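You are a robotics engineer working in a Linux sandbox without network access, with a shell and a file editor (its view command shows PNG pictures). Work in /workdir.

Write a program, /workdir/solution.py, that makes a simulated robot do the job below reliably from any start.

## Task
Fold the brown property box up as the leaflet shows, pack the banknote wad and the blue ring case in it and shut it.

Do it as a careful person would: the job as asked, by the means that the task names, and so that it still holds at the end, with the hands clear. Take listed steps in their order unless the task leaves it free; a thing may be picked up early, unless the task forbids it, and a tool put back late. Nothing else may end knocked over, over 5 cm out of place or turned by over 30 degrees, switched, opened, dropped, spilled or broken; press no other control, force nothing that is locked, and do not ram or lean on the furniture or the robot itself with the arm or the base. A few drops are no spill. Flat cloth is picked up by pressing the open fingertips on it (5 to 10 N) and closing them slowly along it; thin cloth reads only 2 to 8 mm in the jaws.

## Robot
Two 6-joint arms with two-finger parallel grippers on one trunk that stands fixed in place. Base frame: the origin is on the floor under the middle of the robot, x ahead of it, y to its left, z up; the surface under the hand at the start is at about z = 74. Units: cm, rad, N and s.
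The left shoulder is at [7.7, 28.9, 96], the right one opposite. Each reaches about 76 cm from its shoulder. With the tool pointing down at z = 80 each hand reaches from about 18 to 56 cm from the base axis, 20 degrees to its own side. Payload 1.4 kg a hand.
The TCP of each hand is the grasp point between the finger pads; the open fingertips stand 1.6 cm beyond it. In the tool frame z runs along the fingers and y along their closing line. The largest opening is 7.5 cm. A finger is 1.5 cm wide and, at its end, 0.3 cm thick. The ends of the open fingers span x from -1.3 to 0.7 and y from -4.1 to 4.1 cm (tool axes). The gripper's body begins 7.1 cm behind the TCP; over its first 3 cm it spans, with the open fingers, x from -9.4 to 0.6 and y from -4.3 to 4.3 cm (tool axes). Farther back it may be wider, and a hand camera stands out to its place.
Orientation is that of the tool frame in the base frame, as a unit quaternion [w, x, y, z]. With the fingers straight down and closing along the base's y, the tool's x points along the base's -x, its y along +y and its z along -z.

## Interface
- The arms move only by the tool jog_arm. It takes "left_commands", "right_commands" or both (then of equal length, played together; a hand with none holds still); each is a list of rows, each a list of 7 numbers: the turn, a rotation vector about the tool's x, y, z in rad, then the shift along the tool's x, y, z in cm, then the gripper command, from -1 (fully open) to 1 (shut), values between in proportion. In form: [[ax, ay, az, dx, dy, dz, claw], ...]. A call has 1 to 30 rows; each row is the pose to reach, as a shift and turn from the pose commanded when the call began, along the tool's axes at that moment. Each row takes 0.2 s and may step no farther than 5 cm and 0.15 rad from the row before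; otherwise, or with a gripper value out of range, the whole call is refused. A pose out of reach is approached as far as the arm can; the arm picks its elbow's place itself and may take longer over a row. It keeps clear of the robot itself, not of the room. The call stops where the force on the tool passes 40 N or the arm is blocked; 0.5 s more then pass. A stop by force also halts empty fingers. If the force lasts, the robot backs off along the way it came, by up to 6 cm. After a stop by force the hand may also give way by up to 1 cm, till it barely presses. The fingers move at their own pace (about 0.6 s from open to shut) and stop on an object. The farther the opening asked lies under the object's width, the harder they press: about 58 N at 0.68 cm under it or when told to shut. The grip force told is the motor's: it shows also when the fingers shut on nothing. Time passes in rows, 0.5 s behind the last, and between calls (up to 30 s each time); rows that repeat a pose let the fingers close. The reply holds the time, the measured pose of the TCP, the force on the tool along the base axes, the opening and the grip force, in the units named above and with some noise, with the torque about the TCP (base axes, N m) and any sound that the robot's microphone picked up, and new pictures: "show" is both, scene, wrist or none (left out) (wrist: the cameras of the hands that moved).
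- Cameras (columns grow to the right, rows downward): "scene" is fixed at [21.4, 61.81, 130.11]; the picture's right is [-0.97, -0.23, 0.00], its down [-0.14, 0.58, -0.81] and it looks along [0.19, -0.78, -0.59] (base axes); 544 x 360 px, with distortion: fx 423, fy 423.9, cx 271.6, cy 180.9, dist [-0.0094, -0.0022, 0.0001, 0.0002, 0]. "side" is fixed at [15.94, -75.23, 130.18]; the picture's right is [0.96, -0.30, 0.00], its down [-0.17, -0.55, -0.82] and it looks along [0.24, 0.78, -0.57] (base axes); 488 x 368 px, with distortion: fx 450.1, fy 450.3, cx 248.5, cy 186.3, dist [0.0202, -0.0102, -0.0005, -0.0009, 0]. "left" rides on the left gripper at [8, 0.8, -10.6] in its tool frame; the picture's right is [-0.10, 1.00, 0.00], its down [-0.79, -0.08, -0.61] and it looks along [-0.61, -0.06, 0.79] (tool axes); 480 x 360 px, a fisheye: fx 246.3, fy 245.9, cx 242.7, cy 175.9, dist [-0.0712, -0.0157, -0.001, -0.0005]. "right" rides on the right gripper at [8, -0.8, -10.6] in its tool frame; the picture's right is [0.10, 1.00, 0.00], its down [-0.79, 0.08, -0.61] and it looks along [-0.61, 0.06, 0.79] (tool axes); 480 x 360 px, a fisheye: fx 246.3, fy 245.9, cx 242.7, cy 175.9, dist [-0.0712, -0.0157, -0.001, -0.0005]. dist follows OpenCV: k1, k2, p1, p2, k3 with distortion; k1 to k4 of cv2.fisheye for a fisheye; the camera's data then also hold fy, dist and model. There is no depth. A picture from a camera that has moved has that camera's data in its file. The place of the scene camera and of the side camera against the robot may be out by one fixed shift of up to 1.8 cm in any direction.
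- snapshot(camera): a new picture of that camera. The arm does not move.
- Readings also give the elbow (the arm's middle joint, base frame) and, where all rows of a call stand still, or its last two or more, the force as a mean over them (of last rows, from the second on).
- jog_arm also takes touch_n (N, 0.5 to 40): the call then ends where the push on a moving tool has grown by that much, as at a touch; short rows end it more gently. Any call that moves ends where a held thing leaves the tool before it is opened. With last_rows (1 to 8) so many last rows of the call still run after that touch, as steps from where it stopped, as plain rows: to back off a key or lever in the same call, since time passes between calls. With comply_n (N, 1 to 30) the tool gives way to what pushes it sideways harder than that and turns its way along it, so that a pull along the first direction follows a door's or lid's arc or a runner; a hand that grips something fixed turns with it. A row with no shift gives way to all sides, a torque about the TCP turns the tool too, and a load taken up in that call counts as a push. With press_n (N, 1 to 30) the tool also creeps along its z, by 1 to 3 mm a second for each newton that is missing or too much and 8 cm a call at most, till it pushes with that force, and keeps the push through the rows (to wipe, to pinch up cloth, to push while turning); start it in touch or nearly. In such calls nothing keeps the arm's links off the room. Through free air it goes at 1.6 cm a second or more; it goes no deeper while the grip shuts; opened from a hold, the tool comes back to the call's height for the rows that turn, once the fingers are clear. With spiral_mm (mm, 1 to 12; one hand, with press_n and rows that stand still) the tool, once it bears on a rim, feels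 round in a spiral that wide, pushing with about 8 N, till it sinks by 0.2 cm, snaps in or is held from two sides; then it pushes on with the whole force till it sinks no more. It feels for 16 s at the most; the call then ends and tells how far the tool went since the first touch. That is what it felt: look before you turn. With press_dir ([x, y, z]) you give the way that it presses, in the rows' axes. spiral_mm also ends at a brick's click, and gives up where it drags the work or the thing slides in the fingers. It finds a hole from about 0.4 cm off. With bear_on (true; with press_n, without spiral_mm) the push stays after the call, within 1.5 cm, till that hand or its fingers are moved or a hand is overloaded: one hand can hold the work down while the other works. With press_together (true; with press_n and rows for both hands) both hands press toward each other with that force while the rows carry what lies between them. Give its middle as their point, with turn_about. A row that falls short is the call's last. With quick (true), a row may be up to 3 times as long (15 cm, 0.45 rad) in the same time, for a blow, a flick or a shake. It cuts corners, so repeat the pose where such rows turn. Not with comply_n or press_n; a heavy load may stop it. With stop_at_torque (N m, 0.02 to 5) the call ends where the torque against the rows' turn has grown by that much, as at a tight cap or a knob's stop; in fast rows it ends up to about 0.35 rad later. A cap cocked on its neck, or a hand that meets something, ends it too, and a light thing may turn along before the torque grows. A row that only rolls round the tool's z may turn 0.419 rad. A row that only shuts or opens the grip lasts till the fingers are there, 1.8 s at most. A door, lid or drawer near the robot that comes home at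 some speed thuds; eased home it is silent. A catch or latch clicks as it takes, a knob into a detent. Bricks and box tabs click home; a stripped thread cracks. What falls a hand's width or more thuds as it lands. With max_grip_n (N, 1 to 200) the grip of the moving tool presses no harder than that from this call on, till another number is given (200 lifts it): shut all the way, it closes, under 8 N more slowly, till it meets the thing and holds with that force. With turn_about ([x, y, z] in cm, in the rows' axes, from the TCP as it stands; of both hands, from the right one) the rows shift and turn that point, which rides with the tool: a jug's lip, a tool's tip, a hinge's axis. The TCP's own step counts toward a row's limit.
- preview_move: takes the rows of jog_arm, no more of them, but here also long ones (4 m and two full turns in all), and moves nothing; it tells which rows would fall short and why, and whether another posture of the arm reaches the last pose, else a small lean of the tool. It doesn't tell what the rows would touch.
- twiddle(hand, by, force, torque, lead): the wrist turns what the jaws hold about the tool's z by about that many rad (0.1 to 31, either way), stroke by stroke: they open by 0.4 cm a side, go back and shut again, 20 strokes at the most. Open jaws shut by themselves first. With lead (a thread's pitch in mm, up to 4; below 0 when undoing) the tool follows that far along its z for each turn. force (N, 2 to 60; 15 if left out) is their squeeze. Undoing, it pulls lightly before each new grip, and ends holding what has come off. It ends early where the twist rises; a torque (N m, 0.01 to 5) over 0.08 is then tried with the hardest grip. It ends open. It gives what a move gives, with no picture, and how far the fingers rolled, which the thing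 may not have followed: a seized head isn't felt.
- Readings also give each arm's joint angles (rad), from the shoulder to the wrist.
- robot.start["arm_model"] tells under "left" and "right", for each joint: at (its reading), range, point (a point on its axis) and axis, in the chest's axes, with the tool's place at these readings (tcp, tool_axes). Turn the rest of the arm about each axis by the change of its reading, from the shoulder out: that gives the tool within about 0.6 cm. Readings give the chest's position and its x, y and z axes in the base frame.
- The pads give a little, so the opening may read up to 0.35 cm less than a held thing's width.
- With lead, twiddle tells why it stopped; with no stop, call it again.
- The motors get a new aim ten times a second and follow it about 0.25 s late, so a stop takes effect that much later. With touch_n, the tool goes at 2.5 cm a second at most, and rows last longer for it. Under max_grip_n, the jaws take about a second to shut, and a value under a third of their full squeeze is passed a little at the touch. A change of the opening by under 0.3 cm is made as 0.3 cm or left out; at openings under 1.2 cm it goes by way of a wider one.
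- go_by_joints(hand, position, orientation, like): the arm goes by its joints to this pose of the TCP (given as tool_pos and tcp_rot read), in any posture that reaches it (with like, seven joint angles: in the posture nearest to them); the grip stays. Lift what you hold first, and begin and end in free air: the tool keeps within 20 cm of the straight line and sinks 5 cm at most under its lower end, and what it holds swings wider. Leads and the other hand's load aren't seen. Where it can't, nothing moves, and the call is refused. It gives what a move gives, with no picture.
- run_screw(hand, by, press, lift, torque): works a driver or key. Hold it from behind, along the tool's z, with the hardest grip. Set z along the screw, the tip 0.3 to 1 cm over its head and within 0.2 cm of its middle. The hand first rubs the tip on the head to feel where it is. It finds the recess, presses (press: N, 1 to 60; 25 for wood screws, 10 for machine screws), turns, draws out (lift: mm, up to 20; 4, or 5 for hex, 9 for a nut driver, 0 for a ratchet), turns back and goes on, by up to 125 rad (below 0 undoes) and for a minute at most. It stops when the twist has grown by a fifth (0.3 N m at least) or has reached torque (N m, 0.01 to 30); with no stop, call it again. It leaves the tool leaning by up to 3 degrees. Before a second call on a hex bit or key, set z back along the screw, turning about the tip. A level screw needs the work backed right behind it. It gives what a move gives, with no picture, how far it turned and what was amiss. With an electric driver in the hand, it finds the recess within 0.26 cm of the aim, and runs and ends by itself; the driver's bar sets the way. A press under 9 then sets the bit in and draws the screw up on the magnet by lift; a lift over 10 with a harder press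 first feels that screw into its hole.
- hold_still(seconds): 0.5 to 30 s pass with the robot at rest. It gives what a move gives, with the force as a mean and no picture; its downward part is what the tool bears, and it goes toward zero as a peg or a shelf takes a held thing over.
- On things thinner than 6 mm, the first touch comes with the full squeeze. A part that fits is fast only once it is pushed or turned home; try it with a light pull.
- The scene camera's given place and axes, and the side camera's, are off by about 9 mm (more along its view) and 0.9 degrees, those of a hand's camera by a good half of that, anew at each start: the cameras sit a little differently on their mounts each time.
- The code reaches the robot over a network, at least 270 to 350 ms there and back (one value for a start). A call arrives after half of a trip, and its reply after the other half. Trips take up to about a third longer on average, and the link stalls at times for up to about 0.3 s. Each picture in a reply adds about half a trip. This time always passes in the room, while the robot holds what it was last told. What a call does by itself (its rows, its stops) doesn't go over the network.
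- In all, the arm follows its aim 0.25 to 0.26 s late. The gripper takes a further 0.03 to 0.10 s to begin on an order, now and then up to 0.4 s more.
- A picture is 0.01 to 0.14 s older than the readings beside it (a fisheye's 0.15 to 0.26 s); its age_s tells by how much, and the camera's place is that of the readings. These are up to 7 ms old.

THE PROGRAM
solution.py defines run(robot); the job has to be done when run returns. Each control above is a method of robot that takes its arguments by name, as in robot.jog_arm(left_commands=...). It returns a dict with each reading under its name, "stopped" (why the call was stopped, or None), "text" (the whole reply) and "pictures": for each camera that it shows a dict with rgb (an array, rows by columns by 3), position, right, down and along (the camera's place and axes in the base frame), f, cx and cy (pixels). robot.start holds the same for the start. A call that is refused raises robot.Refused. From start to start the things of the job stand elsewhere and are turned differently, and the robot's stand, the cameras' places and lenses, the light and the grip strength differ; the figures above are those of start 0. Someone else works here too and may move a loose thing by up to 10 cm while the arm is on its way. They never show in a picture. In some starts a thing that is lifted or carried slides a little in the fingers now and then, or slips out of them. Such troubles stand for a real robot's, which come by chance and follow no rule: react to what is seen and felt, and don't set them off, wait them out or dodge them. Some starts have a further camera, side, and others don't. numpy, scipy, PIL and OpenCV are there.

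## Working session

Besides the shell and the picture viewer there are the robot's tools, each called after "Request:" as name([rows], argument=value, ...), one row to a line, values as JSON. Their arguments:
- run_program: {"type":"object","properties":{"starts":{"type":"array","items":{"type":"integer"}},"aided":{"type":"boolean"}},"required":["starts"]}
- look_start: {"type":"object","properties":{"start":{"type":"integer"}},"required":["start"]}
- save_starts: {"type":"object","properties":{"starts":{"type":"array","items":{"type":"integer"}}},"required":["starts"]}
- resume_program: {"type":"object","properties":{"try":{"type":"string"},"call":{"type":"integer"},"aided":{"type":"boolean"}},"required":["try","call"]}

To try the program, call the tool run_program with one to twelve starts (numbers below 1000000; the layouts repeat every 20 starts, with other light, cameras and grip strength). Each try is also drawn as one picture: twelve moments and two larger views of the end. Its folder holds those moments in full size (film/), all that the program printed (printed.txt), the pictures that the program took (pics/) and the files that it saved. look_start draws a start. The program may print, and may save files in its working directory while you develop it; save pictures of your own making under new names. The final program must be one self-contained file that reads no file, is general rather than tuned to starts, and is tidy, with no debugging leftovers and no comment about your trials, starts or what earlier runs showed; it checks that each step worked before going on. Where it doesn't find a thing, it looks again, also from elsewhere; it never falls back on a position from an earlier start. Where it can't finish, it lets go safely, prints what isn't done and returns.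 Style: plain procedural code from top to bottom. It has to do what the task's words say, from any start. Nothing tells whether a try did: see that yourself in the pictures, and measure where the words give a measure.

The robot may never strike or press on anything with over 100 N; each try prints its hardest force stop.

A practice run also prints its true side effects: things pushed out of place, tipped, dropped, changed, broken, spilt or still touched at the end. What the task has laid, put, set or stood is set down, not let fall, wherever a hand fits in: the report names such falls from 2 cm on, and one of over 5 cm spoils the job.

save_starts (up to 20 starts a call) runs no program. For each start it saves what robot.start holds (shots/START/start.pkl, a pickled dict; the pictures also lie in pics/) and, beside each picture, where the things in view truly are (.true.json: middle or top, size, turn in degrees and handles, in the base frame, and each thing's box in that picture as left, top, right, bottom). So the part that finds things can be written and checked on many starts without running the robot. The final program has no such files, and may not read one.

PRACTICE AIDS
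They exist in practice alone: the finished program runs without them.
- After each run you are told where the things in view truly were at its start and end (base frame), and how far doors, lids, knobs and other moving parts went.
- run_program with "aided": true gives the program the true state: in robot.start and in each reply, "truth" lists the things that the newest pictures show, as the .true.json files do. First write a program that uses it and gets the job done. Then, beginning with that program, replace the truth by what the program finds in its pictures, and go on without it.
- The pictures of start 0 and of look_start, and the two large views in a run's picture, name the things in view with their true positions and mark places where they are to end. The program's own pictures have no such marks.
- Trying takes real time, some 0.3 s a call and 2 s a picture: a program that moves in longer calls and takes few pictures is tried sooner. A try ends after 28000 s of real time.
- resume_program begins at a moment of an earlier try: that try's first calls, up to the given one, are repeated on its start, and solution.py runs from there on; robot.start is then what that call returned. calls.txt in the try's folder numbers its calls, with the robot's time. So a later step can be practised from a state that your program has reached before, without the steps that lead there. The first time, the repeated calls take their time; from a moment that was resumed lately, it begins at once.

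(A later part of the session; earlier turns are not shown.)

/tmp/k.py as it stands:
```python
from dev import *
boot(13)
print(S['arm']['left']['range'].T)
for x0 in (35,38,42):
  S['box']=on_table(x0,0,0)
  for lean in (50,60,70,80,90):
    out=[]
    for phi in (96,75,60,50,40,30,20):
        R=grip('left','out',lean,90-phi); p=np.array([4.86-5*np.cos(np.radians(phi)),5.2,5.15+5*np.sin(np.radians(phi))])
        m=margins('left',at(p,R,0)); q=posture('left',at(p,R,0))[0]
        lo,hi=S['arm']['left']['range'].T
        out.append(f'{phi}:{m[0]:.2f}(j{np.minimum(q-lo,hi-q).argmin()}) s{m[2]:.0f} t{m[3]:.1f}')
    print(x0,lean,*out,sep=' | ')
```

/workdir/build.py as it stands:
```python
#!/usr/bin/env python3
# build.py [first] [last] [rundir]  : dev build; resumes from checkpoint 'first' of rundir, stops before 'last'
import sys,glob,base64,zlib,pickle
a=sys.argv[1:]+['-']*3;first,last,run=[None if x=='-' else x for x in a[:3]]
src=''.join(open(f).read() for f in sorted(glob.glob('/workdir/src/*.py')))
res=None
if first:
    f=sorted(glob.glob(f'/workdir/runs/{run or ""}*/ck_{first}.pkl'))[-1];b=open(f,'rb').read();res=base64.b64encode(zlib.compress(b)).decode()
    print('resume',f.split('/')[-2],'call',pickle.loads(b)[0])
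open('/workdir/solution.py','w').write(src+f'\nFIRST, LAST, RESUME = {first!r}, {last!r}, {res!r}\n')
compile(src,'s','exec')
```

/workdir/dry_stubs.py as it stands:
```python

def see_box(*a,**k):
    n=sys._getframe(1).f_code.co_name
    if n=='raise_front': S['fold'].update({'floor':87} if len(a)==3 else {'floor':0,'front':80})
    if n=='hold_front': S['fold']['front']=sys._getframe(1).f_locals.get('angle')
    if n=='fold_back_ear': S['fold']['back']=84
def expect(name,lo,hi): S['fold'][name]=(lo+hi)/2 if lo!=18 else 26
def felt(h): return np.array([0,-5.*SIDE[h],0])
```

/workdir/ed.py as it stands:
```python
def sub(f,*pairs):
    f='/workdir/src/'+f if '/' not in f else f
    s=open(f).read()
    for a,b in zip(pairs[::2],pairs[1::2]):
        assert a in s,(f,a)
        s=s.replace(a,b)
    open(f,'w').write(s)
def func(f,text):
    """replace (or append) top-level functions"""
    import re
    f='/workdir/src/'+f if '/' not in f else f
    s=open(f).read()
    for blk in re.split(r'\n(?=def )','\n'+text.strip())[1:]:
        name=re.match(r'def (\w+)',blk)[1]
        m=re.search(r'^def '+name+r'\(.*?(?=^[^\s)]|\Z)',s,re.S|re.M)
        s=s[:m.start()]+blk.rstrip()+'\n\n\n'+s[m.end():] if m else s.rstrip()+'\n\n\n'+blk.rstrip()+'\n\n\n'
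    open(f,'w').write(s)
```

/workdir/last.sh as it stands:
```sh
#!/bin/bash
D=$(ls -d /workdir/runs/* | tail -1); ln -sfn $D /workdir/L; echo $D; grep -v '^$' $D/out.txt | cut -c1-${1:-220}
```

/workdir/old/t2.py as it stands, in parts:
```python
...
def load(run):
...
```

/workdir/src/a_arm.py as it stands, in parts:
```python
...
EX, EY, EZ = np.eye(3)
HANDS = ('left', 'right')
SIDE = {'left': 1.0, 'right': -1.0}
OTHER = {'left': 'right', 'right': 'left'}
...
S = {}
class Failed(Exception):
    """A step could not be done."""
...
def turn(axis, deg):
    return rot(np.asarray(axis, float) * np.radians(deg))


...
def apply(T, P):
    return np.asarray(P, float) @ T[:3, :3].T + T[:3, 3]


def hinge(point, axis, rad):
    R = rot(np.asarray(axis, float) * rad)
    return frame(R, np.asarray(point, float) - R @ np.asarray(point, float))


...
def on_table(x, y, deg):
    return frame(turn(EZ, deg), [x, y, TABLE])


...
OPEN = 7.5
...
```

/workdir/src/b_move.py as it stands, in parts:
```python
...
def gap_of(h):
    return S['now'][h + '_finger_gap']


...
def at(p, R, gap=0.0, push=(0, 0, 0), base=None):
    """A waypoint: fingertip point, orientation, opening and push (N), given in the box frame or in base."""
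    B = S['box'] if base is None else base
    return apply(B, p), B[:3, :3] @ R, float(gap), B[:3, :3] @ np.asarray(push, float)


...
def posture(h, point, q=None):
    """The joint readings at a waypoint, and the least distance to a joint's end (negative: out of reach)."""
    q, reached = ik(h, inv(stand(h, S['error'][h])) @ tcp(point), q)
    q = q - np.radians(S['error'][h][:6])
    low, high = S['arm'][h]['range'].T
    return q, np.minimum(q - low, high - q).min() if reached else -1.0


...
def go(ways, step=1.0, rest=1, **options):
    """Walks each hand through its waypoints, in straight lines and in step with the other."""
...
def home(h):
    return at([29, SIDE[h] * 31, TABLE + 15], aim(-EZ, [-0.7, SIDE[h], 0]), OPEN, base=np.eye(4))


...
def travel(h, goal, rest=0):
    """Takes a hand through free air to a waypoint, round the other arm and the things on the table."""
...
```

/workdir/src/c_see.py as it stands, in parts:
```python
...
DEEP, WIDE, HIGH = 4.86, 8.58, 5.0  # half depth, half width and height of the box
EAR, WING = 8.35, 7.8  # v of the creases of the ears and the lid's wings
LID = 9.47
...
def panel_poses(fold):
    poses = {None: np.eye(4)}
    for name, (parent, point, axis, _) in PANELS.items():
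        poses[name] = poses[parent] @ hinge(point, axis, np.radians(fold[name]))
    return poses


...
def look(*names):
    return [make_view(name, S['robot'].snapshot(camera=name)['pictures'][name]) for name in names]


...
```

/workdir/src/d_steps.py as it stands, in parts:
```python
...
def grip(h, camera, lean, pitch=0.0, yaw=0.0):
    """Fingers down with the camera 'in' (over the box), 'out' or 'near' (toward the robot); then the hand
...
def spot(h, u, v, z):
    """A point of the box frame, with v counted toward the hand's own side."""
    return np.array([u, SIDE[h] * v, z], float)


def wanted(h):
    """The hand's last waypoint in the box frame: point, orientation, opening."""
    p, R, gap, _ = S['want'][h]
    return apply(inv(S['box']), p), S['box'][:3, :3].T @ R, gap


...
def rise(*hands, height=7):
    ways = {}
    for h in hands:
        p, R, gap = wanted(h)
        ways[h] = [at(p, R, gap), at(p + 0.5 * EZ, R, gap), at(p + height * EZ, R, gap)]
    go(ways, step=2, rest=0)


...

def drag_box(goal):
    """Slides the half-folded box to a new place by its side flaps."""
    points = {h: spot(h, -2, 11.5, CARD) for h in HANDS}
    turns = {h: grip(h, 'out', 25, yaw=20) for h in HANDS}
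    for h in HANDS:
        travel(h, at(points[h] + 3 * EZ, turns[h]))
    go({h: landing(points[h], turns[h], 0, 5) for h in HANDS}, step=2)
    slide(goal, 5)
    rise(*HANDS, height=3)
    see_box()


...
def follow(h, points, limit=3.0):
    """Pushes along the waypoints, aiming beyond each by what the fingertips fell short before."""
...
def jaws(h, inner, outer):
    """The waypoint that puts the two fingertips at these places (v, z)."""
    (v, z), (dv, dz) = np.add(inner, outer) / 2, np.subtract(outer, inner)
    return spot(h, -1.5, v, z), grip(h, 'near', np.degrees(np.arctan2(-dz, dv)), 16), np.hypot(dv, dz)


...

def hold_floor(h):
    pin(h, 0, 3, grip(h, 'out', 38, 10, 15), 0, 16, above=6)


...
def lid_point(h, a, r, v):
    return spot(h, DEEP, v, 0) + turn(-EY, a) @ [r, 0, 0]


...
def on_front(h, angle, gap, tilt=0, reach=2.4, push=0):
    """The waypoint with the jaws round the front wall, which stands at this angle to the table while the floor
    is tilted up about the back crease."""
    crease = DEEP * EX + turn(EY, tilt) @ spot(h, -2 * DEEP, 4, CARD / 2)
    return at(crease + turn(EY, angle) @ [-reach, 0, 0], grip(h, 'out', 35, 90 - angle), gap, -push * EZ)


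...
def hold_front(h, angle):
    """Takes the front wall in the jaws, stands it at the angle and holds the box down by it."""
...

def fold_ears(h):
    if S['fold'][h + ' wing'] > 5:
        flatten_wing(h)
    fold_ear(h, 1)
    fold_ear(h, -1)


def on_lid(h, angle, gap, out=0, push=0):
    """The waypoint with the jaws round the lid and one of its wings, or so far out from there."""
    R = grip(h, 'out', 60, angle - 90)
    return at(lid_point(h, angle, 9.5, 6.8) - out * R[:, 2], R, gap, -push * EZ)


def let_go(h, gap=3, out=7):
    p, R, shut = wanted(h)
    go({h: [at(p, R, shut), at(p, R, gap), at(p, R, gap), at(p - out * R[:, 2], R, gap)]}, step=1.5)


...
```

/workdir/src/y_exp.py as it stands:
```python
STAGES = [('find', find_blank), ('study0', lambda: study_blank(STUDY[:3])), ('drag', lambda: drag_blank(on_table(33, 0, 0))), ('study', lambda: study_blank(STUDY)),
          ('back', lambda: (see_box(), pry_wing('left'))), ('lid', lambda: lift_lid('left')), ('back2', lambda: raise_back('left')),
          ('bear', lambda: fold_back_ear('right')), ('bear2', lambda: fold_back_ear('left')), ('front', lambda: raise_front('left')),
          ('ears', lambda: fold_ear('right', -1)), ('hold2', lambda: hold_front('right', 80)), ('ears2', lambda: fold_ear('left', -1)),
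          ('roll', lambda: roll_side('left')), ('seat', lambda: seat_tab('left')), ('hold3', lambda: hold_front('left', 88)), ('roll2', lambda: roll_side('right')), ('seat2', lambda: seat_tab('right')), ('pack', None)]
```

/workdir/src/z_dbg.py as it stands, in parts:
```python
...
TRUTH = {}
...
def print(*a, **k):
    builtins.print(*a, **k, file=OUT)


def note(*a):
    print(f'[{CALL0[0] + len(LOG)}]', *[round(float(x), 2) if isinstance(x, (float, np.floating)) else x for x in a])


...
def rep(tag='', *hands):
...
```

```bash
cd /workdir && echo $PYTHONPATH && python3 - < /tmp/k.py
```

```text
[[-2.58 -1.54  0.03 -1.54  0.03 -2.06]
 [ 3.02  2.06  3.05  1.54  3.11  2.06]]
35 | 50 | 96:0.70(j4) s21 t9.3 | 75:0.75(j2) s17 t9.2 | 60:0.49(j2) s12 t8.6 | 50:0.34(j2) s8 t8.0 | 40:0.23(j2) s5 t7.4 | 30:-0.11(j3) s1 t6.1 | 20:-0.51(j3) s-3 t4.2
35 | 60 | 96:0.53(j4) s20 t6.6 | 75:0.67(j4) s16 t6.6 | 60:0.45(j2) s11 t6.2 | 50:0.32(j2) s7 t5.9 | 40:0.16(j3) s3 t5.6 | 30:-0.23(j3) s-1 t5.3 | 20:-0.57(j3) s-4 t3.8
35 | 70 | 96:0.37(j4) s20 t4.0 | 75:0.48(j4) s14 t4.1 | 60:0.45(j2) s9 t4.0 | 50:0.34(j3) s6 t3.9 | 40:0.02(j3) s2 t4.0 | 30:-0.29(j3) s-1 t4.0 | 20:-0.57(j3) s-3 t3.4
35 | 80 | 96:0.22(j4) s17 t1.6 | 75:0.30(j4) s11 t1.7 | 60:0.33(j3) s7 t1.9 | 50:0.10(j3) s5 t2.1 | 40:-0.13(j3) s2 t2.4 | 30:-0.35(j3) s0 t2.8 | 20:-0.54(j3) s-1 t2.9
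35 | 90 | 96:-0.04(j3) s12 t-0.6 | 75:-0.17(j3) s9 t-0.4 | 60:-0.28(j3) s6 t-0.0 | 50:-0.36(j3) s5 t0.4 | 40:-0.45(j3) s4 t1.0 | 30:-0.52(j3) s3 t1.7 | 20:-0.59(j3) s2 t2.4
38 | 50 | 96:0.70(j4) s24 t9.3 | 75:0.84(j4) s19 t9.2 | 60:0.60(j2) s14 t8.6 | 50:0.45(j2) s10 t8.0 | 40:0.34(j2) s6 t7.4 | 30:0.02(j3) s1 t6.1 | 20:-0.36(j3) s-3 t4.2
38 | 60 | 96:0.53(j4) s23 t6.6 | 75:0.65(j4) s18 t6.6 | 60:0.57(j2) s13 t6.2 | 50:0.44(j2) s9 t5.9 | 40:0.28(j3) s5 t5.6 | 30:-0.08(j3) s1 t5.3 | 20:-0.41(j3) s-2 t3.8
38 | 70 | 96:0.36(j4) s23 t4.0 | 75:0.46(j4) s17 t4.1 | 60:0.53(j4) s11 t4.0 | 50:0.46(j3) s8 t3.9 | 40:0.16(j3) s5 t4.0 | 30:-0.14(j3) s2 t4.0 | 20:-0.40(j3) s-0 t3.4
38 | 80 | 96:0.21(j4) s20 t1.6 | 75:0.28(j4) s14 t1.7 | 60:0.33(j4) s10 t1.9 | 50:0.23(j3) s8 t2.1 | 40:0.01(j3) s5 t2.4 | 30:-0.20(j3) s3 t2.8 | 20:-0.39(j3) s2 t2.9
38 | 90 | 96:0.06(j3) s15 t-0.6 | 75:-0.06(j3) s12 t-0.4 | 60:-0.17(j3) s9 t-0.0 | 50:-0.24(j3) s8 t0.4 | 40:-0.32(j3) s7 t1.0 | 30:-0.39(j3) s6 t1.7 | 20:-0.46(j3) s5 t2.4
42 | 50 | 96:0.69(j4) s28 t9.3 | 75:0.82(j4) s23 t9.2 | 60:0.77(j2) s17 t8.6 | 50:0.60(j2) s12 t8.0 | 40:0.48(j2) s8 t7.4 | 30:0.16(j3) s4 t6.1 | 20:-0.19(j3) s0 t4.2
42 | 60 | 96:0.52(j4) s27 t6.6 | 75:0.63(j4) s22 t6.6 | 60:0.71(j4) s16 t6.2 | 50:0.60(j2) s12 t5.9 | 40:0.42(j3) s8 t5.6 | 30:0.09(j3) s4 t5.3 | 20:-0.22(j3) s2 t3.8
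42 | 70 | 96:0.35(j4) s25 t4.0 | 75:0.44(j4) s20 t4.1 | 60:0.50(j4) s15 t4.0 | 50:0.54(j4) s11 t3.9 | 40:0.32(j3) s8 t4.0 | 30:0.04(j3) s6 t4.0 | 20:-0.21(j3) s4 t3.4
42 | 80 | 96:0.20(j4) s23 t1.6 | 75:0.26(j4) s18 t1.7 | 60:0.30(j4) s14 t1.9 | 50:0.33(j4) s11 t2.1 | 40:0.19(j3) s9 t2.4 | 30:-0.02(j3) s7 t2.8 | 20:-0.20(j3) s6 t2.9
42 | 90 | 96:0.12(j4) s19 t-0.6 | 75:0.07(j3) s16 t-0.4 | 60:-0.03(j3) s13 t-0.0 | 50:-0.10(j3) s12 t0.4 | 40:-0.17(j3) s11 t1.0 | 30:-0.23(j3) s10 t1.7 | 20:-0.29(j3) s9 t2.4
```

```bash
cd /workdir && cat > /tmp/e.py <<'EOF'
from ed import *
func('d_steps.py','''
def in_wall(h, v, lean, gap, push=0, z=1.1):
    """The waypoint with the jaws round a side wall."""
    return at(spot(h, -1.5, v, z), grip(h, 'near', lean, 16), gap, -push * EZ)

def seat_tab(h):
    """Squeezes the rolled wall lightly and rocks it: one way lifts its tab over the floor, the other draws it into its slot."""
    def show(t): rep(f'{t} {S["now"][h+"_finger_force"]}', h)
    S['heard'] = ''
    go({h: [in_wall(h, 7.9, -7, 2.8)]})
    go({h: [in_wall(h, 7.9, -7, 0)]}, rest=5, max_grip_n=8); show('shut')
    for _ in range(3):
        go({h: [in_wall(h, 8.1, 3, 0)]}, step=0.3); show('out')
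        go({h: [in_wall(h, 8.35, 0, 0), in_wall(h, 8.5, -4, 0, 6), in_wall(h, 8.6, -9, 0, 10)]}, step=0.3, rest=2); show('in')
        if 'click' in S['heard']:
            go({h: [in_wall(h, 8.35, 0, 0)]})
            return
    raise Failed(f'the {h} wall did not click home')

def roll_side(h):
    o = OTHER[h]
    R = grip(h, 'near', 70, 0)
    if S['fold']['back'] < 82:
        travel(h, at(spot(h, 10, 12, 4), R))
        go({h: [at(spot(h, u, 6.5, 4), R) for u in (8, 5.3)]}); rep('nudged', h)
        go({h: [at(spot(h, 8, 6.5, 4), R), at(spot(h, 10, 14, 4), R)]}, step=0.6); rep('left')
    R = grip(h, 'near', 55, 28)
    travel(h, at(spot(h, 0, 22, 1.5), R))
    held = wanted(o)
    tilted = S['box'] @ hinge(spot(o, 0, WIDE, 0), SIDE[h] * EX, np.radians(8))
    go({o: [at(*held, -2 * EZ), at(*held, -2 * EZ, base=tilted)]}); rep('tilted', o)
    go({h: [at(spot(h, 0, 20, 0.6), R), at(spot(h, 0, 16.5, 0.6), R), at(spot(h, 0, 16.5, 2), R)]}); rep('under', h)
    go({o: [at(*held, -2 * EZ), at(*held, -12 * EZ)]}); rep('down', o)
    go({h: [at(*jaws(h, *pair)) for pair in [((15.8, 3.2), (16.3, 2.4)), ((14, 5.4), (15.5, 2.7)), ((11.8, 7), (13.8, 3)),
                                             ((9.5, 7.6), (11.8, 3)), ((8.2, 7.9), (10.4, 3))]]}); rep('up', h)
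    follow(h, [jaws(h, *pair) for pair in [((6.8, 7.9), (9.2, 3)), ((5.8, 7.1), (8.8, 3)), ((5.3, 6), (8.7, 3)), ((5.2, 4.8), (8.7, 3)), ((5.4, 3.8), (8.7, 2.8)),
                                         ((5.9, 2.9), (8.7, 2.5)), ((6.5, 2.2), (8.7, 2.1))]], 4)

def hold_wall(h):
    o = OTHER[h]
    go({h: [in_wall(h, 8.35, 0, 0, 6)]}, rest=3, max_grip_n=200)
    let_go(o)
    see_box('scene', 'side', h, o)

def leave_walls():
    for h in HANDS:
        go({h: [in_wall(h, 8.35, 0, 0), in_wall(h, 8.35, 0, 3), in_wall(h, 8.35, 0, 3), in_wall(h, 8.35, 0, 3, z=7), in_wall(h, 16, 20, 3, z=9)]}, max_grip_n=200)
    for h in HANDS:
        travel(h, home(h))
    see_box('scene', 'side', *HANDS)

def pack(h):
    t = TRUTH[{'left': 'banknote wad', 'right': 'blue ring case'}[h]]
    note(t)
    R = grip(h, 'out', 0)
    yaw = (t['yaw'] + 45) % 90 - 45 if h == 'right' else (t['yaw'] + 90) % 180 - 90
    base = on_table(*(np.array(t['centre'][:2]) + S['gauge'][:2]), yaw)
    travel(h, at([0, 0, 7], R, OPEN, base=base), rest=2)
    look(h)
    go({h: [at([0, 0, 0.5], R, OPEN, base=base)]})
    go({h: [at([0, 0, 0.5], R, 0, base=base)]}, rest=5, max_grip_n=20); rep('grip', h)
    go({h: [at([0, 0, 9], R, 0, base=base)]}, step=2)
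    v = {'left': 3, 'right': 3.7}[h]
    travel(h, at(spot(h, 0, v, 9), R, 0), rest=2)
    look(h)
    go({h: [at(spot(h, 0, v, 0.75), R, 0)]}); rep('down', h)
    gap = gap_of(h) + 0.9
    go({h: [at(spot(h, 0, v, 0.75), R, gap)]}, rest=3, max_grip_n=200)
    go({h: [at(spot(h, 0, v, 9), R, gap)]}, step=2)
    see_box('scene', 'side', h)
    travel(h, home(h))
''')
sub('y_exp.py',"('roll', lambda: roll_side('left'))","('roll', lambda: (go({'right': [on_front('right', 88, 0, push=12)]}), roll_side('left')))",
"hold_front('left', 88)","hold_wall('left')","('pack', None)","('leave', leave_walls), ('pack', lambda: pack('left')), ('pack2', lambda: pack('right')), ('tuck', None)")
EOF
python3 /tmp/e.py && ./build.py seat tuck 049 && ./dry.py; python3 -c "
import json
for s in range(20):
    T={t['name']:t for t in json.load(open(f'shots/{s}/pics/000_scene.true.json'))} if 0 else None
" ; ls shots/13 shots/13/pics; python3 -c "
import pickle
L=pickle.load(open('L/log.pkl','rb'));print([t for t in L[-6]['truth'] if 'moves' not in t])"
```

```text
resume 049_start13 call 242
seat_tab:1002 < <lambda>:1195 Failed('the left wall did not click home')
 dry done
shots/13:
pics
start.pkl

shots/13/pics:
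000_left.json
000_left.png
000_left.true.json
000_right.json
000_right.png
000_right.true.json
000_scene.json
000_scene.png
000_scene.true.json
000_side.json
000_side.png
000_side.true.json
[{'name': 'brown property box', 'centre': [37.2, 0.4, 74.1], 'size': [17.1, 9.7, 0.2], 'yaw': -90.0, 'tilt': 0, 'foot_top_z': [74.0, 74.2]}, {'name': 'banknote wad', 'centre': [44.9, 27.8, 74.9], 'size': [5.2, 6.6, 1.8], 'yaw': 92.0, 'tilt': 0, 'foot_top_z': [74.0, 75.8]}, {'name': 'brown property box inside', 'top': [37.6, 0.4, 74.2], 'size': [13.2, 7.1], 'yaw': -90.0}, {'name': 'blue ring case', 'centre': [43.9, -28.7, 75.2], 'size': [4.6, 4.6, 2.4], 'yaw': 85.0, 'tilt': 0, 'foot_top_z': [74.0, 76.4]}]
```

```bash
cd /workdir && cat > /tmp/e.py <<'EOF'
from ed import *
sub('d_steps.py',"""    yaw = (t['yaw'] + 45) % 90 - 45 if h == 'right' else (t['yaw'] + 90) % 180 - 90
    base = on_table(*(np.array(t['centre'][:2]) + S['gauge'][:2]), yaw)
""","""    base = max((on_table(*(np.array(t['centre'][:2]) + S['gauge'][:2]), t['yaw'] + k) for k in range(0, 360, 180 if h == 'left' else 90)),
               key=lambda B: posture(h, at([0, 0, 7], R, OPEN, base=B))[1])
""")
EOF
python3 /tmp/e.py; cat >> dry_stubs.py <<'EOF'
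_go=go
def go(*a,**k):
    _go(*a,**k); S['heard']='click'
TRUTH.update({'banknote wad':dict(centre=[44.9,27.8],yaw=92),'blue ring case':dict(centre=[43.9,-28.7],yaw=85)})
EOF
./build.py seat tuck 049 && ./dry.py
```

```text
resume 049_start13 call 242
('r', 'roll_side:975') room*10,arm,slab,table,hand,box [ 2.81 14.14 16.01  2.47 11.82  0.  ]
('r', 'roll_side:976') room*10,arm,slab,table,hand,box [ 2.79 14.68 16.56  2.47 12.25  0.  ]
('r', 'seat_tab:994') room*10,arm,slab,table,hand,box [10.12 -0.94  5.76  0.73  3.31  2.35]
('r', 'seat_tab:995') room*10,arm,slab,table,hand,box [10.12 -0.94  5.76  0.81  3.31  2.35]
('r', 'seat_tab:997') room*10,arm,slab,table,hand,box [10.49 -0.1   5.75  0.91  4.29  2.37]
('r', 'seat_tab:998') room*10,arm,slab,table,hand,box [ 9.9  -0.82  4.72  0.89  3.33  2.33]
('r', 'seat_tab:1000') room*10,arm,slab,table,hand,box [10.22 -0.33  5.05  0.9   3.94  2.37]
 dry done
```

```bash
cd /workdir && cat > /tmp/e.py <<'EOF'
from ed import *
import re
s=open('src/d_steps.py').read()
for n in ('hold_wall','leave_walls','drag_box','hold_floor','fold_ears'):
    s=re.sub(r'^def '+n+r'\(.*?(?=^[^\s)]|\Z)','',s,flags=re.S|re.M)
open('src/d_steps.py','w').write(s)
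sub('d_steps.py',"""            go({h: [in_wall(h, 8.35, 0, 0)]})
""","""            go({h: [in_wall(h, 8.35, 0, gap, z=z) for gap, z in ((0, 1.1), (3, 1.1), (3, 1.1), (3, 7))] + [in_wall(h, 16, 20, 3, z=9)]}, max_grip_n=200)
            see_box('scene', 'side', *HANDS)
""")
sub('y_exp.py',"hold_wall('left')","hold_front('left', 88)","leave_walls","lambda: (let_go('left'), [travel(h, home(h)) for h in HANDS], see_box('scene', 'side', *HANDS))")
EOF
python3 /tmp/e.py; ./build.py seat tuck 049 && ./dry.py
```

```text
resume 049_start13 call 242
('r', 'roll_side:963') room*10,arm,slab,table,hand,box [ 2.81 15.79 16.01  2.47 13.33  0.  ]
('r', 'roll_side:964') room*10,arm,slab,table,hand,box [ 2.79 16.15 16.56  2.47 13.86  0.  ]
 dry done
```

Request:
resume_program(try="049_start13", call=242, aided=true)

```text
start 13: the program ran to its end; ended at 632 s after 76 calls; force stops 0; side effects: none; picture: runs/051_start13/film.png
truly, at the start (base frame, cm): brown property box middle [31.1, -2.1, 74.1], turned -105.0 degrees; banknote wad middle [44.8, 27.8, 74.9], turned 92.0 degrees; brown property box inside top [31.5, -2.2, 74.2], turned -105.0 degrees; blue ring case middle [43.9, -28.7, 75.2], turned 85.0 degrees; brown property box right back ear middle [35.4, -14.0, 74.1], turned to 0.0 degrees (shut 90.0, open 0.0); brown property box right lid wing middle [42.9, -15.1, 74.1], turned to 0.0 degrees (shut 90.0, open 0.0); brown property box right inner wall middle [26.9, -18.0, 74.1], turned to -0.0 degrees (shut 90.0, open 0.0); brown property box right wall top middle [27.6, -15.5, 74.1], turned to -0.0 degrees (shut 90.0, open 0.0); brown property box right outer wall middle [28.3, -12.8, 74.1], turned to -0.0 degrees (shut 90.0, open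 0.0); brown property box left front ear middle [26.8, 9.8, 74.1], turned to -0.0 degrees (shut 90.0, open 0.0); brown property box left outer wall middle [33.9, 8.7, 74.1], turned to -0.0 degrees (shut 90.0, open 0.0); brown property box left wall top middle [34.6, 11.3, 74.1], turned to -0.0 degrees (shut 90.0, open 0.0); brown property box back wall middle [38.2, -3.9, 74.1], turned to -0.0 degrees (shut 90.0, open 0.0); brown property box lid middle [45.2, -5.8, 74.1], turned to -0.0 degrees (shut 90.0, open 0.0); brown property box front wall middle [24.0, -0.2, 74.1], turned to 0.0 degrees (shut 90.0, open 0.0); brown property box left inner wall middle [35.3, 13.9, 74.1], turned to -0.0 degrees (shut 90.0, open 0.0)
truly, at the end (base frame, cm): brown property box middle [39.2, 1.6, 74.1], turned -88.0 degrees; banknote wad middle [39.4, 2.8, 75.1], turned 2.0 degrees; brown property box inside top [39.6, 1.7, 74.2], turned -88.0 degrees; blue ring case middle [38.5, -3.0, 76.2], turned 92.0 degrees; brown property box left lid wing middle [44.0, 11.4, 84.0], turned to -0.3 degrees (shut 90.0, open 0.0); brown property box left wall top middle [38.9, 10.0, 79.1], turned to 82.2 degrees (shut 90.0, open 0.0); brown property box left outer wall middle [38.9, 10.2, 76.6], turned to 89.5 degrees (shut 90.0, open 0.0); brown property box left inner wall middle [38.9, 9.7, 76.7], turned to 96.9 degrees (shut 90.0, open 0.0); brown property box right lid wing middle [44.7, -7.7, 84.0], turned to -1.0 degrees (shut 90.0, open 0.0); brown property box right wall top middle [39.5, -6.7, 79.1], turned to 81.7 degrees (shut 90.0, open 0.0); brown property box right front ear middle [36.7, -6.8, 76.5], turned to 89.4 degrees (shut 90.0, open 0.0); brown property box right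 outer wall middle [39.6, -7.0, 76.6], turned to 89.5 degrees (shut 90.0, open 0.0); brown property box right inner wall middle [39.5, -6.4, 76.7], turned to 97.4 degrees (shut 90.0, open 0.0); brown property box tuck flap middle [44.6, 1.8, 90.8], turned to 0.7 degrees (shut 90.0, open 0.0); brown property box front wall middle [34.3, 1.4, 76.6], turned to 89.4 degrees (shut 90.0, open 0.0); brown property box lid middle [44.3, 1.8, 83.8], turned to -1.3 degrees (shut 90.0, open 0.0)
truly, parts that move: brown property box right back ear turns from 90 (shut) to 0 (open) degrees: 0 at the start, 0 to 96.1 on the way, 89.4 at the end; brown property box right lid wing turns from 90 (shut) to 0 (open) degrees: 0 at the start, -1 to 0.7 on the way, -1 at the end; brown property box right inner wall turns from 90 (shut) to 0 (open) degrees: -0 at the start, -0 to 109.8 on the way, 97.4 at the end; brown property box right wall top turns from 90 (shut) to 0 (open) degrees: -0 at the start, -0 to 102.5 on the way, 81.7 at the end; brown property box right outer wall turns from 90 (shut) to 0 (open) degrees: -0 at the start, -0 to 90.6 on the way, 89.5 at the end; brown property box left front ear turns from 90 (shut) to 0 (open) degrees: -0 at the start, -0 to 93.7 on the way, 89.4 at the end; brown property box left outer wall turns from 90 (shut) to 0 (open) degrees: -0 at the start, -0 to 90.5 on the way, 89.5 at the end; brown property box left wall top turns from 90 (shut) to 0 (open) degrees: -0 at the start, -0 to 101.4 on the way, 82.2 at the end
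```

```bash
cd /workdir && ./last.sh 200 | grep -v '] f ' | tail -42
```

```text
[247] out 6.6 back=87 LI=92.9 LO=89.5 LT=87.6 | l tip [-1.4   7.98  0.84] err [ 0.1  -0.12 -0.26] gap 0.68
[248] in 11.7 box [37.2, 0.4, 74.1] y0 t0 LO=90.5 | l tip [-1.48  8.11  0.82] err [ 0.02 -0.49 -0.28] gap 0.88
[253] see back=87.9 LBE=89.4 LI=96.9 LO=89.5 LT=82.2
[253] after seat 
[253] == before hold3
[256] pinched  | l tip [-4.91  3.96  2.38] err [-0.02 -0.04 -0.09] gap 0.16
[262] see box [37.1, 0.5, 74.2] y0 t1 lid=-1.4
[262] after hold3 
[262] == before roll2
[264] tilted box [37.1, 0.6, 75.3] y0 t8  | l tip [-4.87  4.32  3.05] err [-0.07  0.01 -0.05] gap 0.16
[265] under RO=2.9 RT=1.1 | r tip [  0.06 -16.74   1.83] err [ 0.06 -0.24 -0.17] gap 0.0
[266] down box [37.0, 0.6, 74.1] y0 t1 RI=6.8 RO=14.2 RT=7.5 | l tip [-5.01  3.82  2.48] err [-0.21 -0.11  0.  ] gap 0.16
[267] up RI=5.5 RO=88.3 RT=6.2 | r tip [-1.52 -9.57  5.45] err [-0.02 -0.27 -0.  ] gap 5.3
[274] after roll2 
[274] == before seat2
[276] shut 48.9 RBE=89.9 RFE=89.9 RI=110 RT=70.5 | r tip [-1.41 -8.27  1.36] err [ 0.09 -0.37  0.26] gap 0.83
[277] out 9.3 RI=99 RO=89.5 RT=81.4 | r tip [-1.47 -8.13  1.17] err [ 0.03 -0.03  0.07] gap 0.65
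[278] >> ['heard: click']
[278] in 8.4 RI=92.8 RO=90.5 RT=87.8 | r tip [-1.39 -8.26  1.24] err [0.11 0.34 0.14] gap 0.91
[283] see back=89.2 RI=97.4 RO=89.5 RT=81.7
[283] after seat2 
[283] == before leave
[290] after leave 
[290] == before pack
[290] {'name': 'banknote wad', 'centre': [44.9, 27.8, 74.9], 'size': [5.2, 6.6, 1.8], 'yaw': 92.0, 'tilt': 0, 'foot_top_z': [74.0, 75.8]}
[294] grip  | l tip [ 7.39 27.24  0.48] err [-0.32  0.12 -0.02] gap 5.15
[298] >> ['the left forearm leant on something, up to 5 N']
[298] down box [37.5, 0.5, 74.5] y0 t5 lid=0.7 tuck=1.9 | l tip [1.21 1.55 2.1 ] err [ 1.21 -1.45  1.35] gap 5.15
[299] >> ['the left forearm leant on something, up to 5 N']
[300] >> ['the left forearm leant on something, up to 6 N']
[303] see box [38.0, 1.4, 74.1] y3 t0 lid=-1.4 tuck=0.6
[304] after pack 
[304] == before pack2
[304] {'name': 'blue ring case', 'centre': [43.9, -28.7, 75.2], 'size': [4.6, 4.6, 2.4], 'yaw': 85.0, 'tilt': 0, 'foot_top_z': [74.0, 76.4]}
[308] grip  | r tip [  4.37 -30.5    0.46] err [ 0.01 -0.1  -0.04] gap 4.55
[312] >> ['the right forearm leant on something, up to 6 N']
[312] down box [38.2, 1.5, 74.5] y4 t4 lid=0.7 tuck=8.1 | r tip [ 1.14 -2.62  2.89] err [1.14 1.08 2.14] gap 4.55
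[313] >> ['the right forearm leant on something, up to 7 N']
[317] see box [39.2, 1.6, 74.1] y2 t0 lid=-1.3 tuck=0.7
[318] after pack2 
[318] == before tuck
[318] cpu 3.19
```

```bash
cd /workdir && cat > /tmp/e.py <<'EOF'
from ed import *
sub('d_steps.py',"    R = grip(h, 'out', 0)\n","    R = grip(h, 'out', 28)\n","[0, 0, 0.5]","[0, 0, 0.6]","v, 0.75)","v, 0.8)")
func('d_steps.py','''
def round_flap(h, flap, a, behind, reach=2.7, fold=None):
    """The waypoint with one finger behind the lid and the other behind a flap of it that is folded by a degrees."""
    along, across = turn(EZ, a)[:2] @ [reach, -0.3, 0]
    front, rear = across, min(across, -behind)
    lid = panel_poses({**S['fold'], **(fold or {})})['lid']
    if flap == 'tuck':
        p, lean = spot(h, DEEP + HIGH + LID + 0.2 + along, 3.5, (front + rear) / 2), 35
    else:
        p, lean = spot(h, DEEP + HIGH + 4.7, WING + 0.1 + along, (front + rear) / 2), 68
    return apply(lid, p), lid[:3, :3] @ turn(EY, 90) @ grip(h, 'out', lean), front - rear

def clamp_flap(h, flap):
    """Folds a flap flat against the lid and keeps both in the jaws."""
    first = S['fold'][flap] - 25
    travel(h, at(*round_flap(h, flap, first / 2, 0, 6.5)))
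    go({h: [at(*round_flap(h, flap, a, 1)) for a in (first, 10)]})
    follow(h, [round_flap(h, flap, a, np.interp(a, [100, 140], [1, 0.1])) for a in (35, 60, 85, 110, 135, 155)], 2)
    go({h: [at(*round_flap(h, flap, 178, 0)[:2])]}, rest=5, max_grip_n=20); rep('clamped', h)

def fold_tuck(h):
    o = OTHER[h]
    now = S['fold']['back']
    travel(o, on_lid(o, now, 5, 8))
    go({o: [on_lid(o, now, 5), on_lid(o, now, 0)]}, rest=3); rep('pinched', o)
    go({o: [on_lid(o, now, 0, push=10)]})
    see_box('scene', 'side', h, o)
    clamp_flap(h, 'tuck')
    go({h: [at(*round_flap(h, 'tuck', a, 1)) for a in (165, 135, 110, 85, 60)] + [at(*round_flap(h, 'tuck', 30, 1, 5))]}, max_grip_n=200)
    see_box('scene', 'side', h, o)

def fold_wings(h):
    o = OTHER[h]
    clamp_flap(h, h + ' wing')
    go({h: [at(*wanted(h), -10 * EZ)]})
    let_go(o)
    see_box('scene', 'side', h, o)
    clamp_flap(o, o + ' wing')
    for lid in (10, 25, 40, 50):
        go({k: [at(*round_flap(k, 'wing', 178, 0, fold={'back': 90, 'lid': lid})[:2], 0, -3 * EZ)] for k in HANDS}); rep(f'lid {lid}', *HANDS)
    see_box('scene', 'side', h, o)

def round_corner(h, lid, tuck, off=0.0):
    """The waypoint with one finger on the lid and the other on the tuck flap, or so far off each."""
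    poses = panel_poses({**S['fold'], 'back': 90, 'lid': lid, 'tuck': tuck})
    far = apply(poses['lid'], spot(h, DEEP + HIGH + 7, 3, -0.2 - off))
    near = apply(poses['tuck'], spot(h, DEEP + HIGH + LID + 2, 3, -off))
    du, _, dz = far - near
    return (far + near) / 2, grip(h, 'out', 25, np.degrees(np.arctan2(dz, du))), np.hypot(du, dz)

def shut_lid(h):
    o = OTHER[h]
    let_go(h, 1.8)
    see_box('scene', 'side', h, o)
    lid = S['fold']['lid'] + S['fold']['back'] - 90
    p, R, gap = round_corner(h, lid, S['fold']['tuck'], 1.5)
    travel(h, at(p - 4 * R[:, 2], R, gap))
    go({h: [at(p, R, gap), at(*round_corner(h, lid, 110))]}, max_grip_n=200); rep('corner', h)
    let_go(o, 1.8)
    see_box('scene', 'side', h, o)
    follow(h, [round_corner(h, a, 116) for a in (52, 58, 64, 70)], 2)
    see_box('scene', 'side', h, o)
    R = grip(h, 'out', 25, 25)
    for a, f in ((70, 0), (80, 2), (90, 4), (90, 12), (90, 20)):
        p = apply(panel_poses({**S['fold'], 'back': 90, 'lid': a})['lid'], spot(h, DEEP + HIGH + 7, 3, -0.2))
        go({h: [at(p - 2.6 * turn(EY, -25)[:, 0], R, 5.2, -f * EZ)]}, rest=2); rep(f'shut {a} {f}', h)
    rise(h, height=5)
    see_box('scene', 'side', h, o)
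''')
sub('d_steps.py',"lid_point(h, angle, 9.5, 6.8)","lid_point(h, angle, 9, 7)")
sub('y_exp.py',"('tuck', None)","('tuck', lambda: fold_tuck('left')), ('wings', lambda: fold_wings('left')), ('shut', lambda: shut_lid('left')), ('end', None)")
EOF
python3 /tmp/e.py; cat >> dry_stubs.py <<'EOF'
_sb=see_box
def see_box(*a,**k):
    n=sys._getframe(1).f_code.co_name
    if n=='raise_front': S['fold'].update({'floor':87} if len(a)==3 else {'floor':0,'front':80})
    if n=='hold_front': S['fold']['front']=sys._getframe(1).f_locals.get('angle')
    if n=='fold_back_ear': S['fold']['back']=84
    if n=='seat_tab': S['fold'].update({sys._getframe(1).f_locals['h']+' '+k:90 for k in ('outer','top','inner')})
    if n=='fold_wings': S['fold'].update({'tuck':90,'left wing':170})
    if n=='shut_lid': S['fold'].update({'lid':48,'left wing':90,'right wing':90})
EOF
./build.py pack end 051 && ./dry.py
```

```text
resume 051_start13 call 290
('l', 'pack:1146') room*10,arm,slab,table,hand,box [10.36 20.41 15.16  0.52 15.48 -0.84]
('l', 'pack:1148') room*10,arm,slab,table,hand,box [10.36 22.51 15.47  0.52 15.68 -0.84]
('l', 'pack:1149') room*10,arm,slab,table,hand,box [10.5  20.3  15.48  2.16 15.87  0.42]
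('r', 'pack:1146') room*10,arm,slab,table,hand,box [ 9.75 21.75 16.07  0.52 15.84 -1.1 ]
('r', 'pack:1148') room*10,arm,slab,table,hand,box [10.93 23.91 16.39  0.52 15.8  -1.1 ]
('r', 'fold_tuck:1179') room*10,arm,slab,table,hand,box [ 4.58 32.86 21.35  5.67 25.63  0.  ]
('r', 'fold_tuck:1180') room*10,arm,slab,table,hand,box [ 5.   32.86 19.67  5.67 26.69  0.  ]
('l', 'follow:918<clamp_flap:1171') room*10,arm,slab,table,hand,box [ 3.64 11.99 19.87  4.3   9.28  0.15]
('l', 'clamp_flap:1172<fold_tuck:1182') room*10,arm,slab,table,hand,box [ 9.18 11.83 22.58 11.7   9.13  0.  ]
('l', 'clamp_flap:1172<fold_wings:1189') room*10,arm,slab,table,hand,box [ 4.16 14.83 20.59  4.31 11.51  0.  ]
('l', 'fold_wings:1190') room*10,arm,slab,table,hand,box [ 4.16 14.83 18.5   4.31 11.51  0.  ]
('r', 'let_go:1107<fold_wings:1191') room*10,arm,slab,table,hand,box [ 4.58 14.83 20.36  5.67 10.82  0.  ]
('r', 'follow:918<clamp_flap:1171') room*10,arm,slab,table,hand,box [ 3.27 13.61 20.7   4.3  10.04  0.1 ]
('r', 'clamp_flap:1172<fold_wings:1193') room*10,arm,slab,table,hand,box [ 3.79 13.26 21.67  4.31  9.68  0.  ]
('l', 'fold_wings:1195') room*10,arm,slab,table,hand,box [-0.03 13.26  2.32  3.92  9.67  0.  ]
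('r', 'fold_wings:1195') room*10,arm,slab,table,hand,box [ 1.6  13.26  3.6   3.92  9.68  0.  ]
('l', 'let_go:1107<shut_lid:1210') room*10,arm,slab,table,hand,box [-0.03 13.35  2.9   3.93  9.68  2.64]
('r', 'let_go:1107<shut_lid:1216') room*10,arm,slab,table,hand,box [1.6  9.3  4.2  3.93 6.84 0.  ]
('l', 'follow:918<shut_lid:1218') room*10,arm,slab,table,hand,box [ 5.81 14.54  7.68  5.94 10.47  0.32]
('l', 'shut_lid:1223') room*10,arm,slab,table,hand,box [ 5.86 14.42  0.74  2.8  10.38  0.  ]
('l', 'rise:810<shut_lid:1224') room*10,arm,slab,table,hand,box [ 5.86 14.34  1.86  2.8  10.18  0.42]
 dry done
```

```bash
cd /workdir && cat > /tmp/e.py <<'EOF'
from ed import *
sub('d_steps.py',"    R = grip(h, 'out', 28)\n","    R = grip(h, 'near', 0, 22)\n","t['yaw'] + k)","t['yaw'] + 90 + k)","{'left': 3, 'right': 3.7}","{'left': 2.9, 'right': 3.3}",
"(10, 25, 40, 50)","(10, 25, 38, 46)",", 68\n",", 65\n")
EOF
python3 /tmp/e.py; ./build.py pack end 051 && ./dry.py | grep -E "pack|1195"
```

```text
resume 051_start13 call 290
('l', 'travel:438<pack:1144') room*10,arm,slab,table,hand,box [ 9.94 17.18  7.58  8.78 16.86  0.46]
('l', 'pack:1146') room*10,arm,slab,table,hand,box [10.43 16.66  4.74  0.58 16.55  0.  ]
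('l', 'pack:1148') room*10,arm,slab,table,hand,box [11.   16.81  5.03  0.58 16.71  0.4 ]
('l', 'pack:1149') room*10,arm,slab,table,hand,box [10.1  16.73  5.03  2.22 16.72  0.  ]
('r', 'travel:438<pack:1144') room*10,arm,slab,table,hand,box [ 7.2  18.89  8.34  8.77 17.64  0.41]
('r', 'pack:1146') room*10,arm,slab,table,hand,box [ 9.3  18.52  5.87  0.58 17.16  0.  ]
('r', 'pack:1148') room*10,arm,slab,table,hand,box [11.7  18.76  6.15  0.58 17.23  0.  ]
('r', 'pack:1149') room*10,arm,slab,table,hand,box [ 8.98 18.56  6.17  2.22 17.23  0.  ]
('l', 'fold_wings:1195') room*10,arm,slab,table,hand,box [ 1.8  13.09  3.93  4.47  9.52  0.  ]
('r', 'fold_wings:1195') room*10,arm,slab,table,hand,box [ 3.28 13.08  5.01  4.47  9.54  0.  ]
```

Request:
resume_program(try="051_start13", call=290, aided=true)

```text
start 13: the program ran to its end; ended at 717 s after 86 calls; force stops 0; side effects: property box lid is still touched; property box right dust is still touched; picture: runs/052_start13/film.png
truly, at the start (base frame, cm): brown property box middle [31.1, -2.1, 74.1], turned -105.0 degrees; banknote wad middle [44.8, 27.8, 74.9], turned 92.0 degrees; brown property box inside top [31.5, -2.2, 74.2], turned -105.0 degrees; blue ring case middle [43.9, -28.7, 75.2], turned 85.0 degrees; brown property box right back ear middle [35.4, -14.0, 74.1], turned to 0.0 degrees (shut 90.0, open 0.0); brown property box right lid wing middle [42.9, -15.1, 74.1], turned to 0.0 degrees (shut 90.0, open 0.0); brown property box right inner wall middle [26.9, -18.0, 74.1], turned to -0.0 degrees (shut 90.0, open 0.0); brown property box right wall top middle [27.6, -15.5, 74.1], turned to -0.0 degrees (shut 90.0, open 0.0); brown property box right outer wall middle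 [28.3, -12.8, 74.1], turned to -0.0 degrees (shut 90.0, open 0.0); brown property box left front ear middle [26.8, 9.8, 74.1], turned to -0.0 degrees (shut 90.0, open 0.0); brown property box left outer wall middle [33.9, 8.7, 74.1], turned to -0.0 degrees (shut 90.0, open 0.0); brown property box left wall top middle [34.6, 11.3, 74.1], turned to -0.0 degrees (shut 90.0, open 0.0); brown property box back wall middle [38.2, -3.9, 74.1], turned to -0.0 degrees (shut 90.0, open 0.0); brown property box lid middle [45.2, -5.8, 74.1], turned to -0.0 degrees (shut 90.0, open 0.0); brown property box front wall middle [24.0, -0.2, 74.1], turned to 0.0 degrees (shut 90.0, open 0.0); brown property box left inner wall middle [35.3, 13.9, 74.1], turned to -0.0 degrees (shut 90.0, open 0.0)
truly, at the end (base frame, cm): banknote wad middle [37.7, 4.8, 76.8], turned -59.0 degrees; blue ring case middle [38.1, -6.1, 76.5], turned 151.0 degrees; brown property box right lid wing middle [40.0, -6.9, 82.3], turned to 172.0 degrees (shut 90.0, open 0.0); brown property box right wall top middle [39.1, -9.4, 79.1], turned to 96.2 degrees (shut 90.0, open 0.0); brown property box right inner wall middle [39.1, -9.1, 76.6], turned to 82.9 degrees (shut 90.0, open 0.0); brown property box right outer wall middle [39.1, -9.6, 76.6], turned to 89.5 degrees (shut 90.0, open 0.0); brown property box lid middle [39.9, -0.9, 82.4], turned to 46.6 degrees (shut 90.0, open 0.0); brown property box left wall top middle [37.9, 7.3, 79.1], turned to 94.1 degrees (shut 90.0, open 0.0); brown property box left lid wing middle [38.9, 5.1, 81.9], turned to 154.9 degrees (shut 90.0, open 0.0); brown property box tuck flap middle [34.6, -1.3, 86.8], turned to 11.3 degrees (shut 90.0, open 0.0); brown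 property box left outer wall middle [37.9, 7.6, 76.6], turned to 89.5 degrees (shut 90.0, open 0.0); brown property box left inner wall middle [37.9, 7.0, 76.6], turned to 85.1 degrees (shut 90.0, open 0.0); brown property box back wall middle [43.3, -0.7, 76.6], turned to 89.9 degrees (shut 90.0, open 0.0); brown property box front wall middle [33.6, -1.4, 76.6], turned to 89.5 degrees (shut 90.0, open 0.0); property box leaflet middle [70.4, -9.9, 87.3], turned -85.0 degrees
truly, parts that move: brown property box right back ear turns from 90 (shut) to 0 (open) degrees: 0 at the start, 0 to 96.1 on the way, 89.4 at the end; brown property box right lid wing turns from 90 (shut) to 0 (open) degrees: 0 at the start, -1 to 172 on the way, 172 at the end; brown property box right inner wall turns from 90 (shut) to 0 (open) degrees: -0 at the start, -0 to 109.8 on the way, 82.9 at the end; brown property box right wall top turns from 90 (shut) to 0 (open) degrees: -0 at the start, -0 to 102.5 on the way, 96.2 at the end; brown property box right outer wall turns from 90 (shut) to 0 (open) degrees: -0 at the start, -0 to 90.6 on the way, 89.5 at the end; brown property box left front ear turns from 90 (shut) to 0 (open) degrees: -0 at the start, -0 to 93.7 on the way, 89.4 at the end; brown property box left outer wall turns from 90 (shut) to 0 (open) degrees: -0 at the start, -0 to 90.5 on the way, 89.5 at the end; brown property box left wall top turns from 90 (shut) to 0 (open) degrees: -0 at the start, -0 to 101.4 on the way, 94.1 at the end
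```

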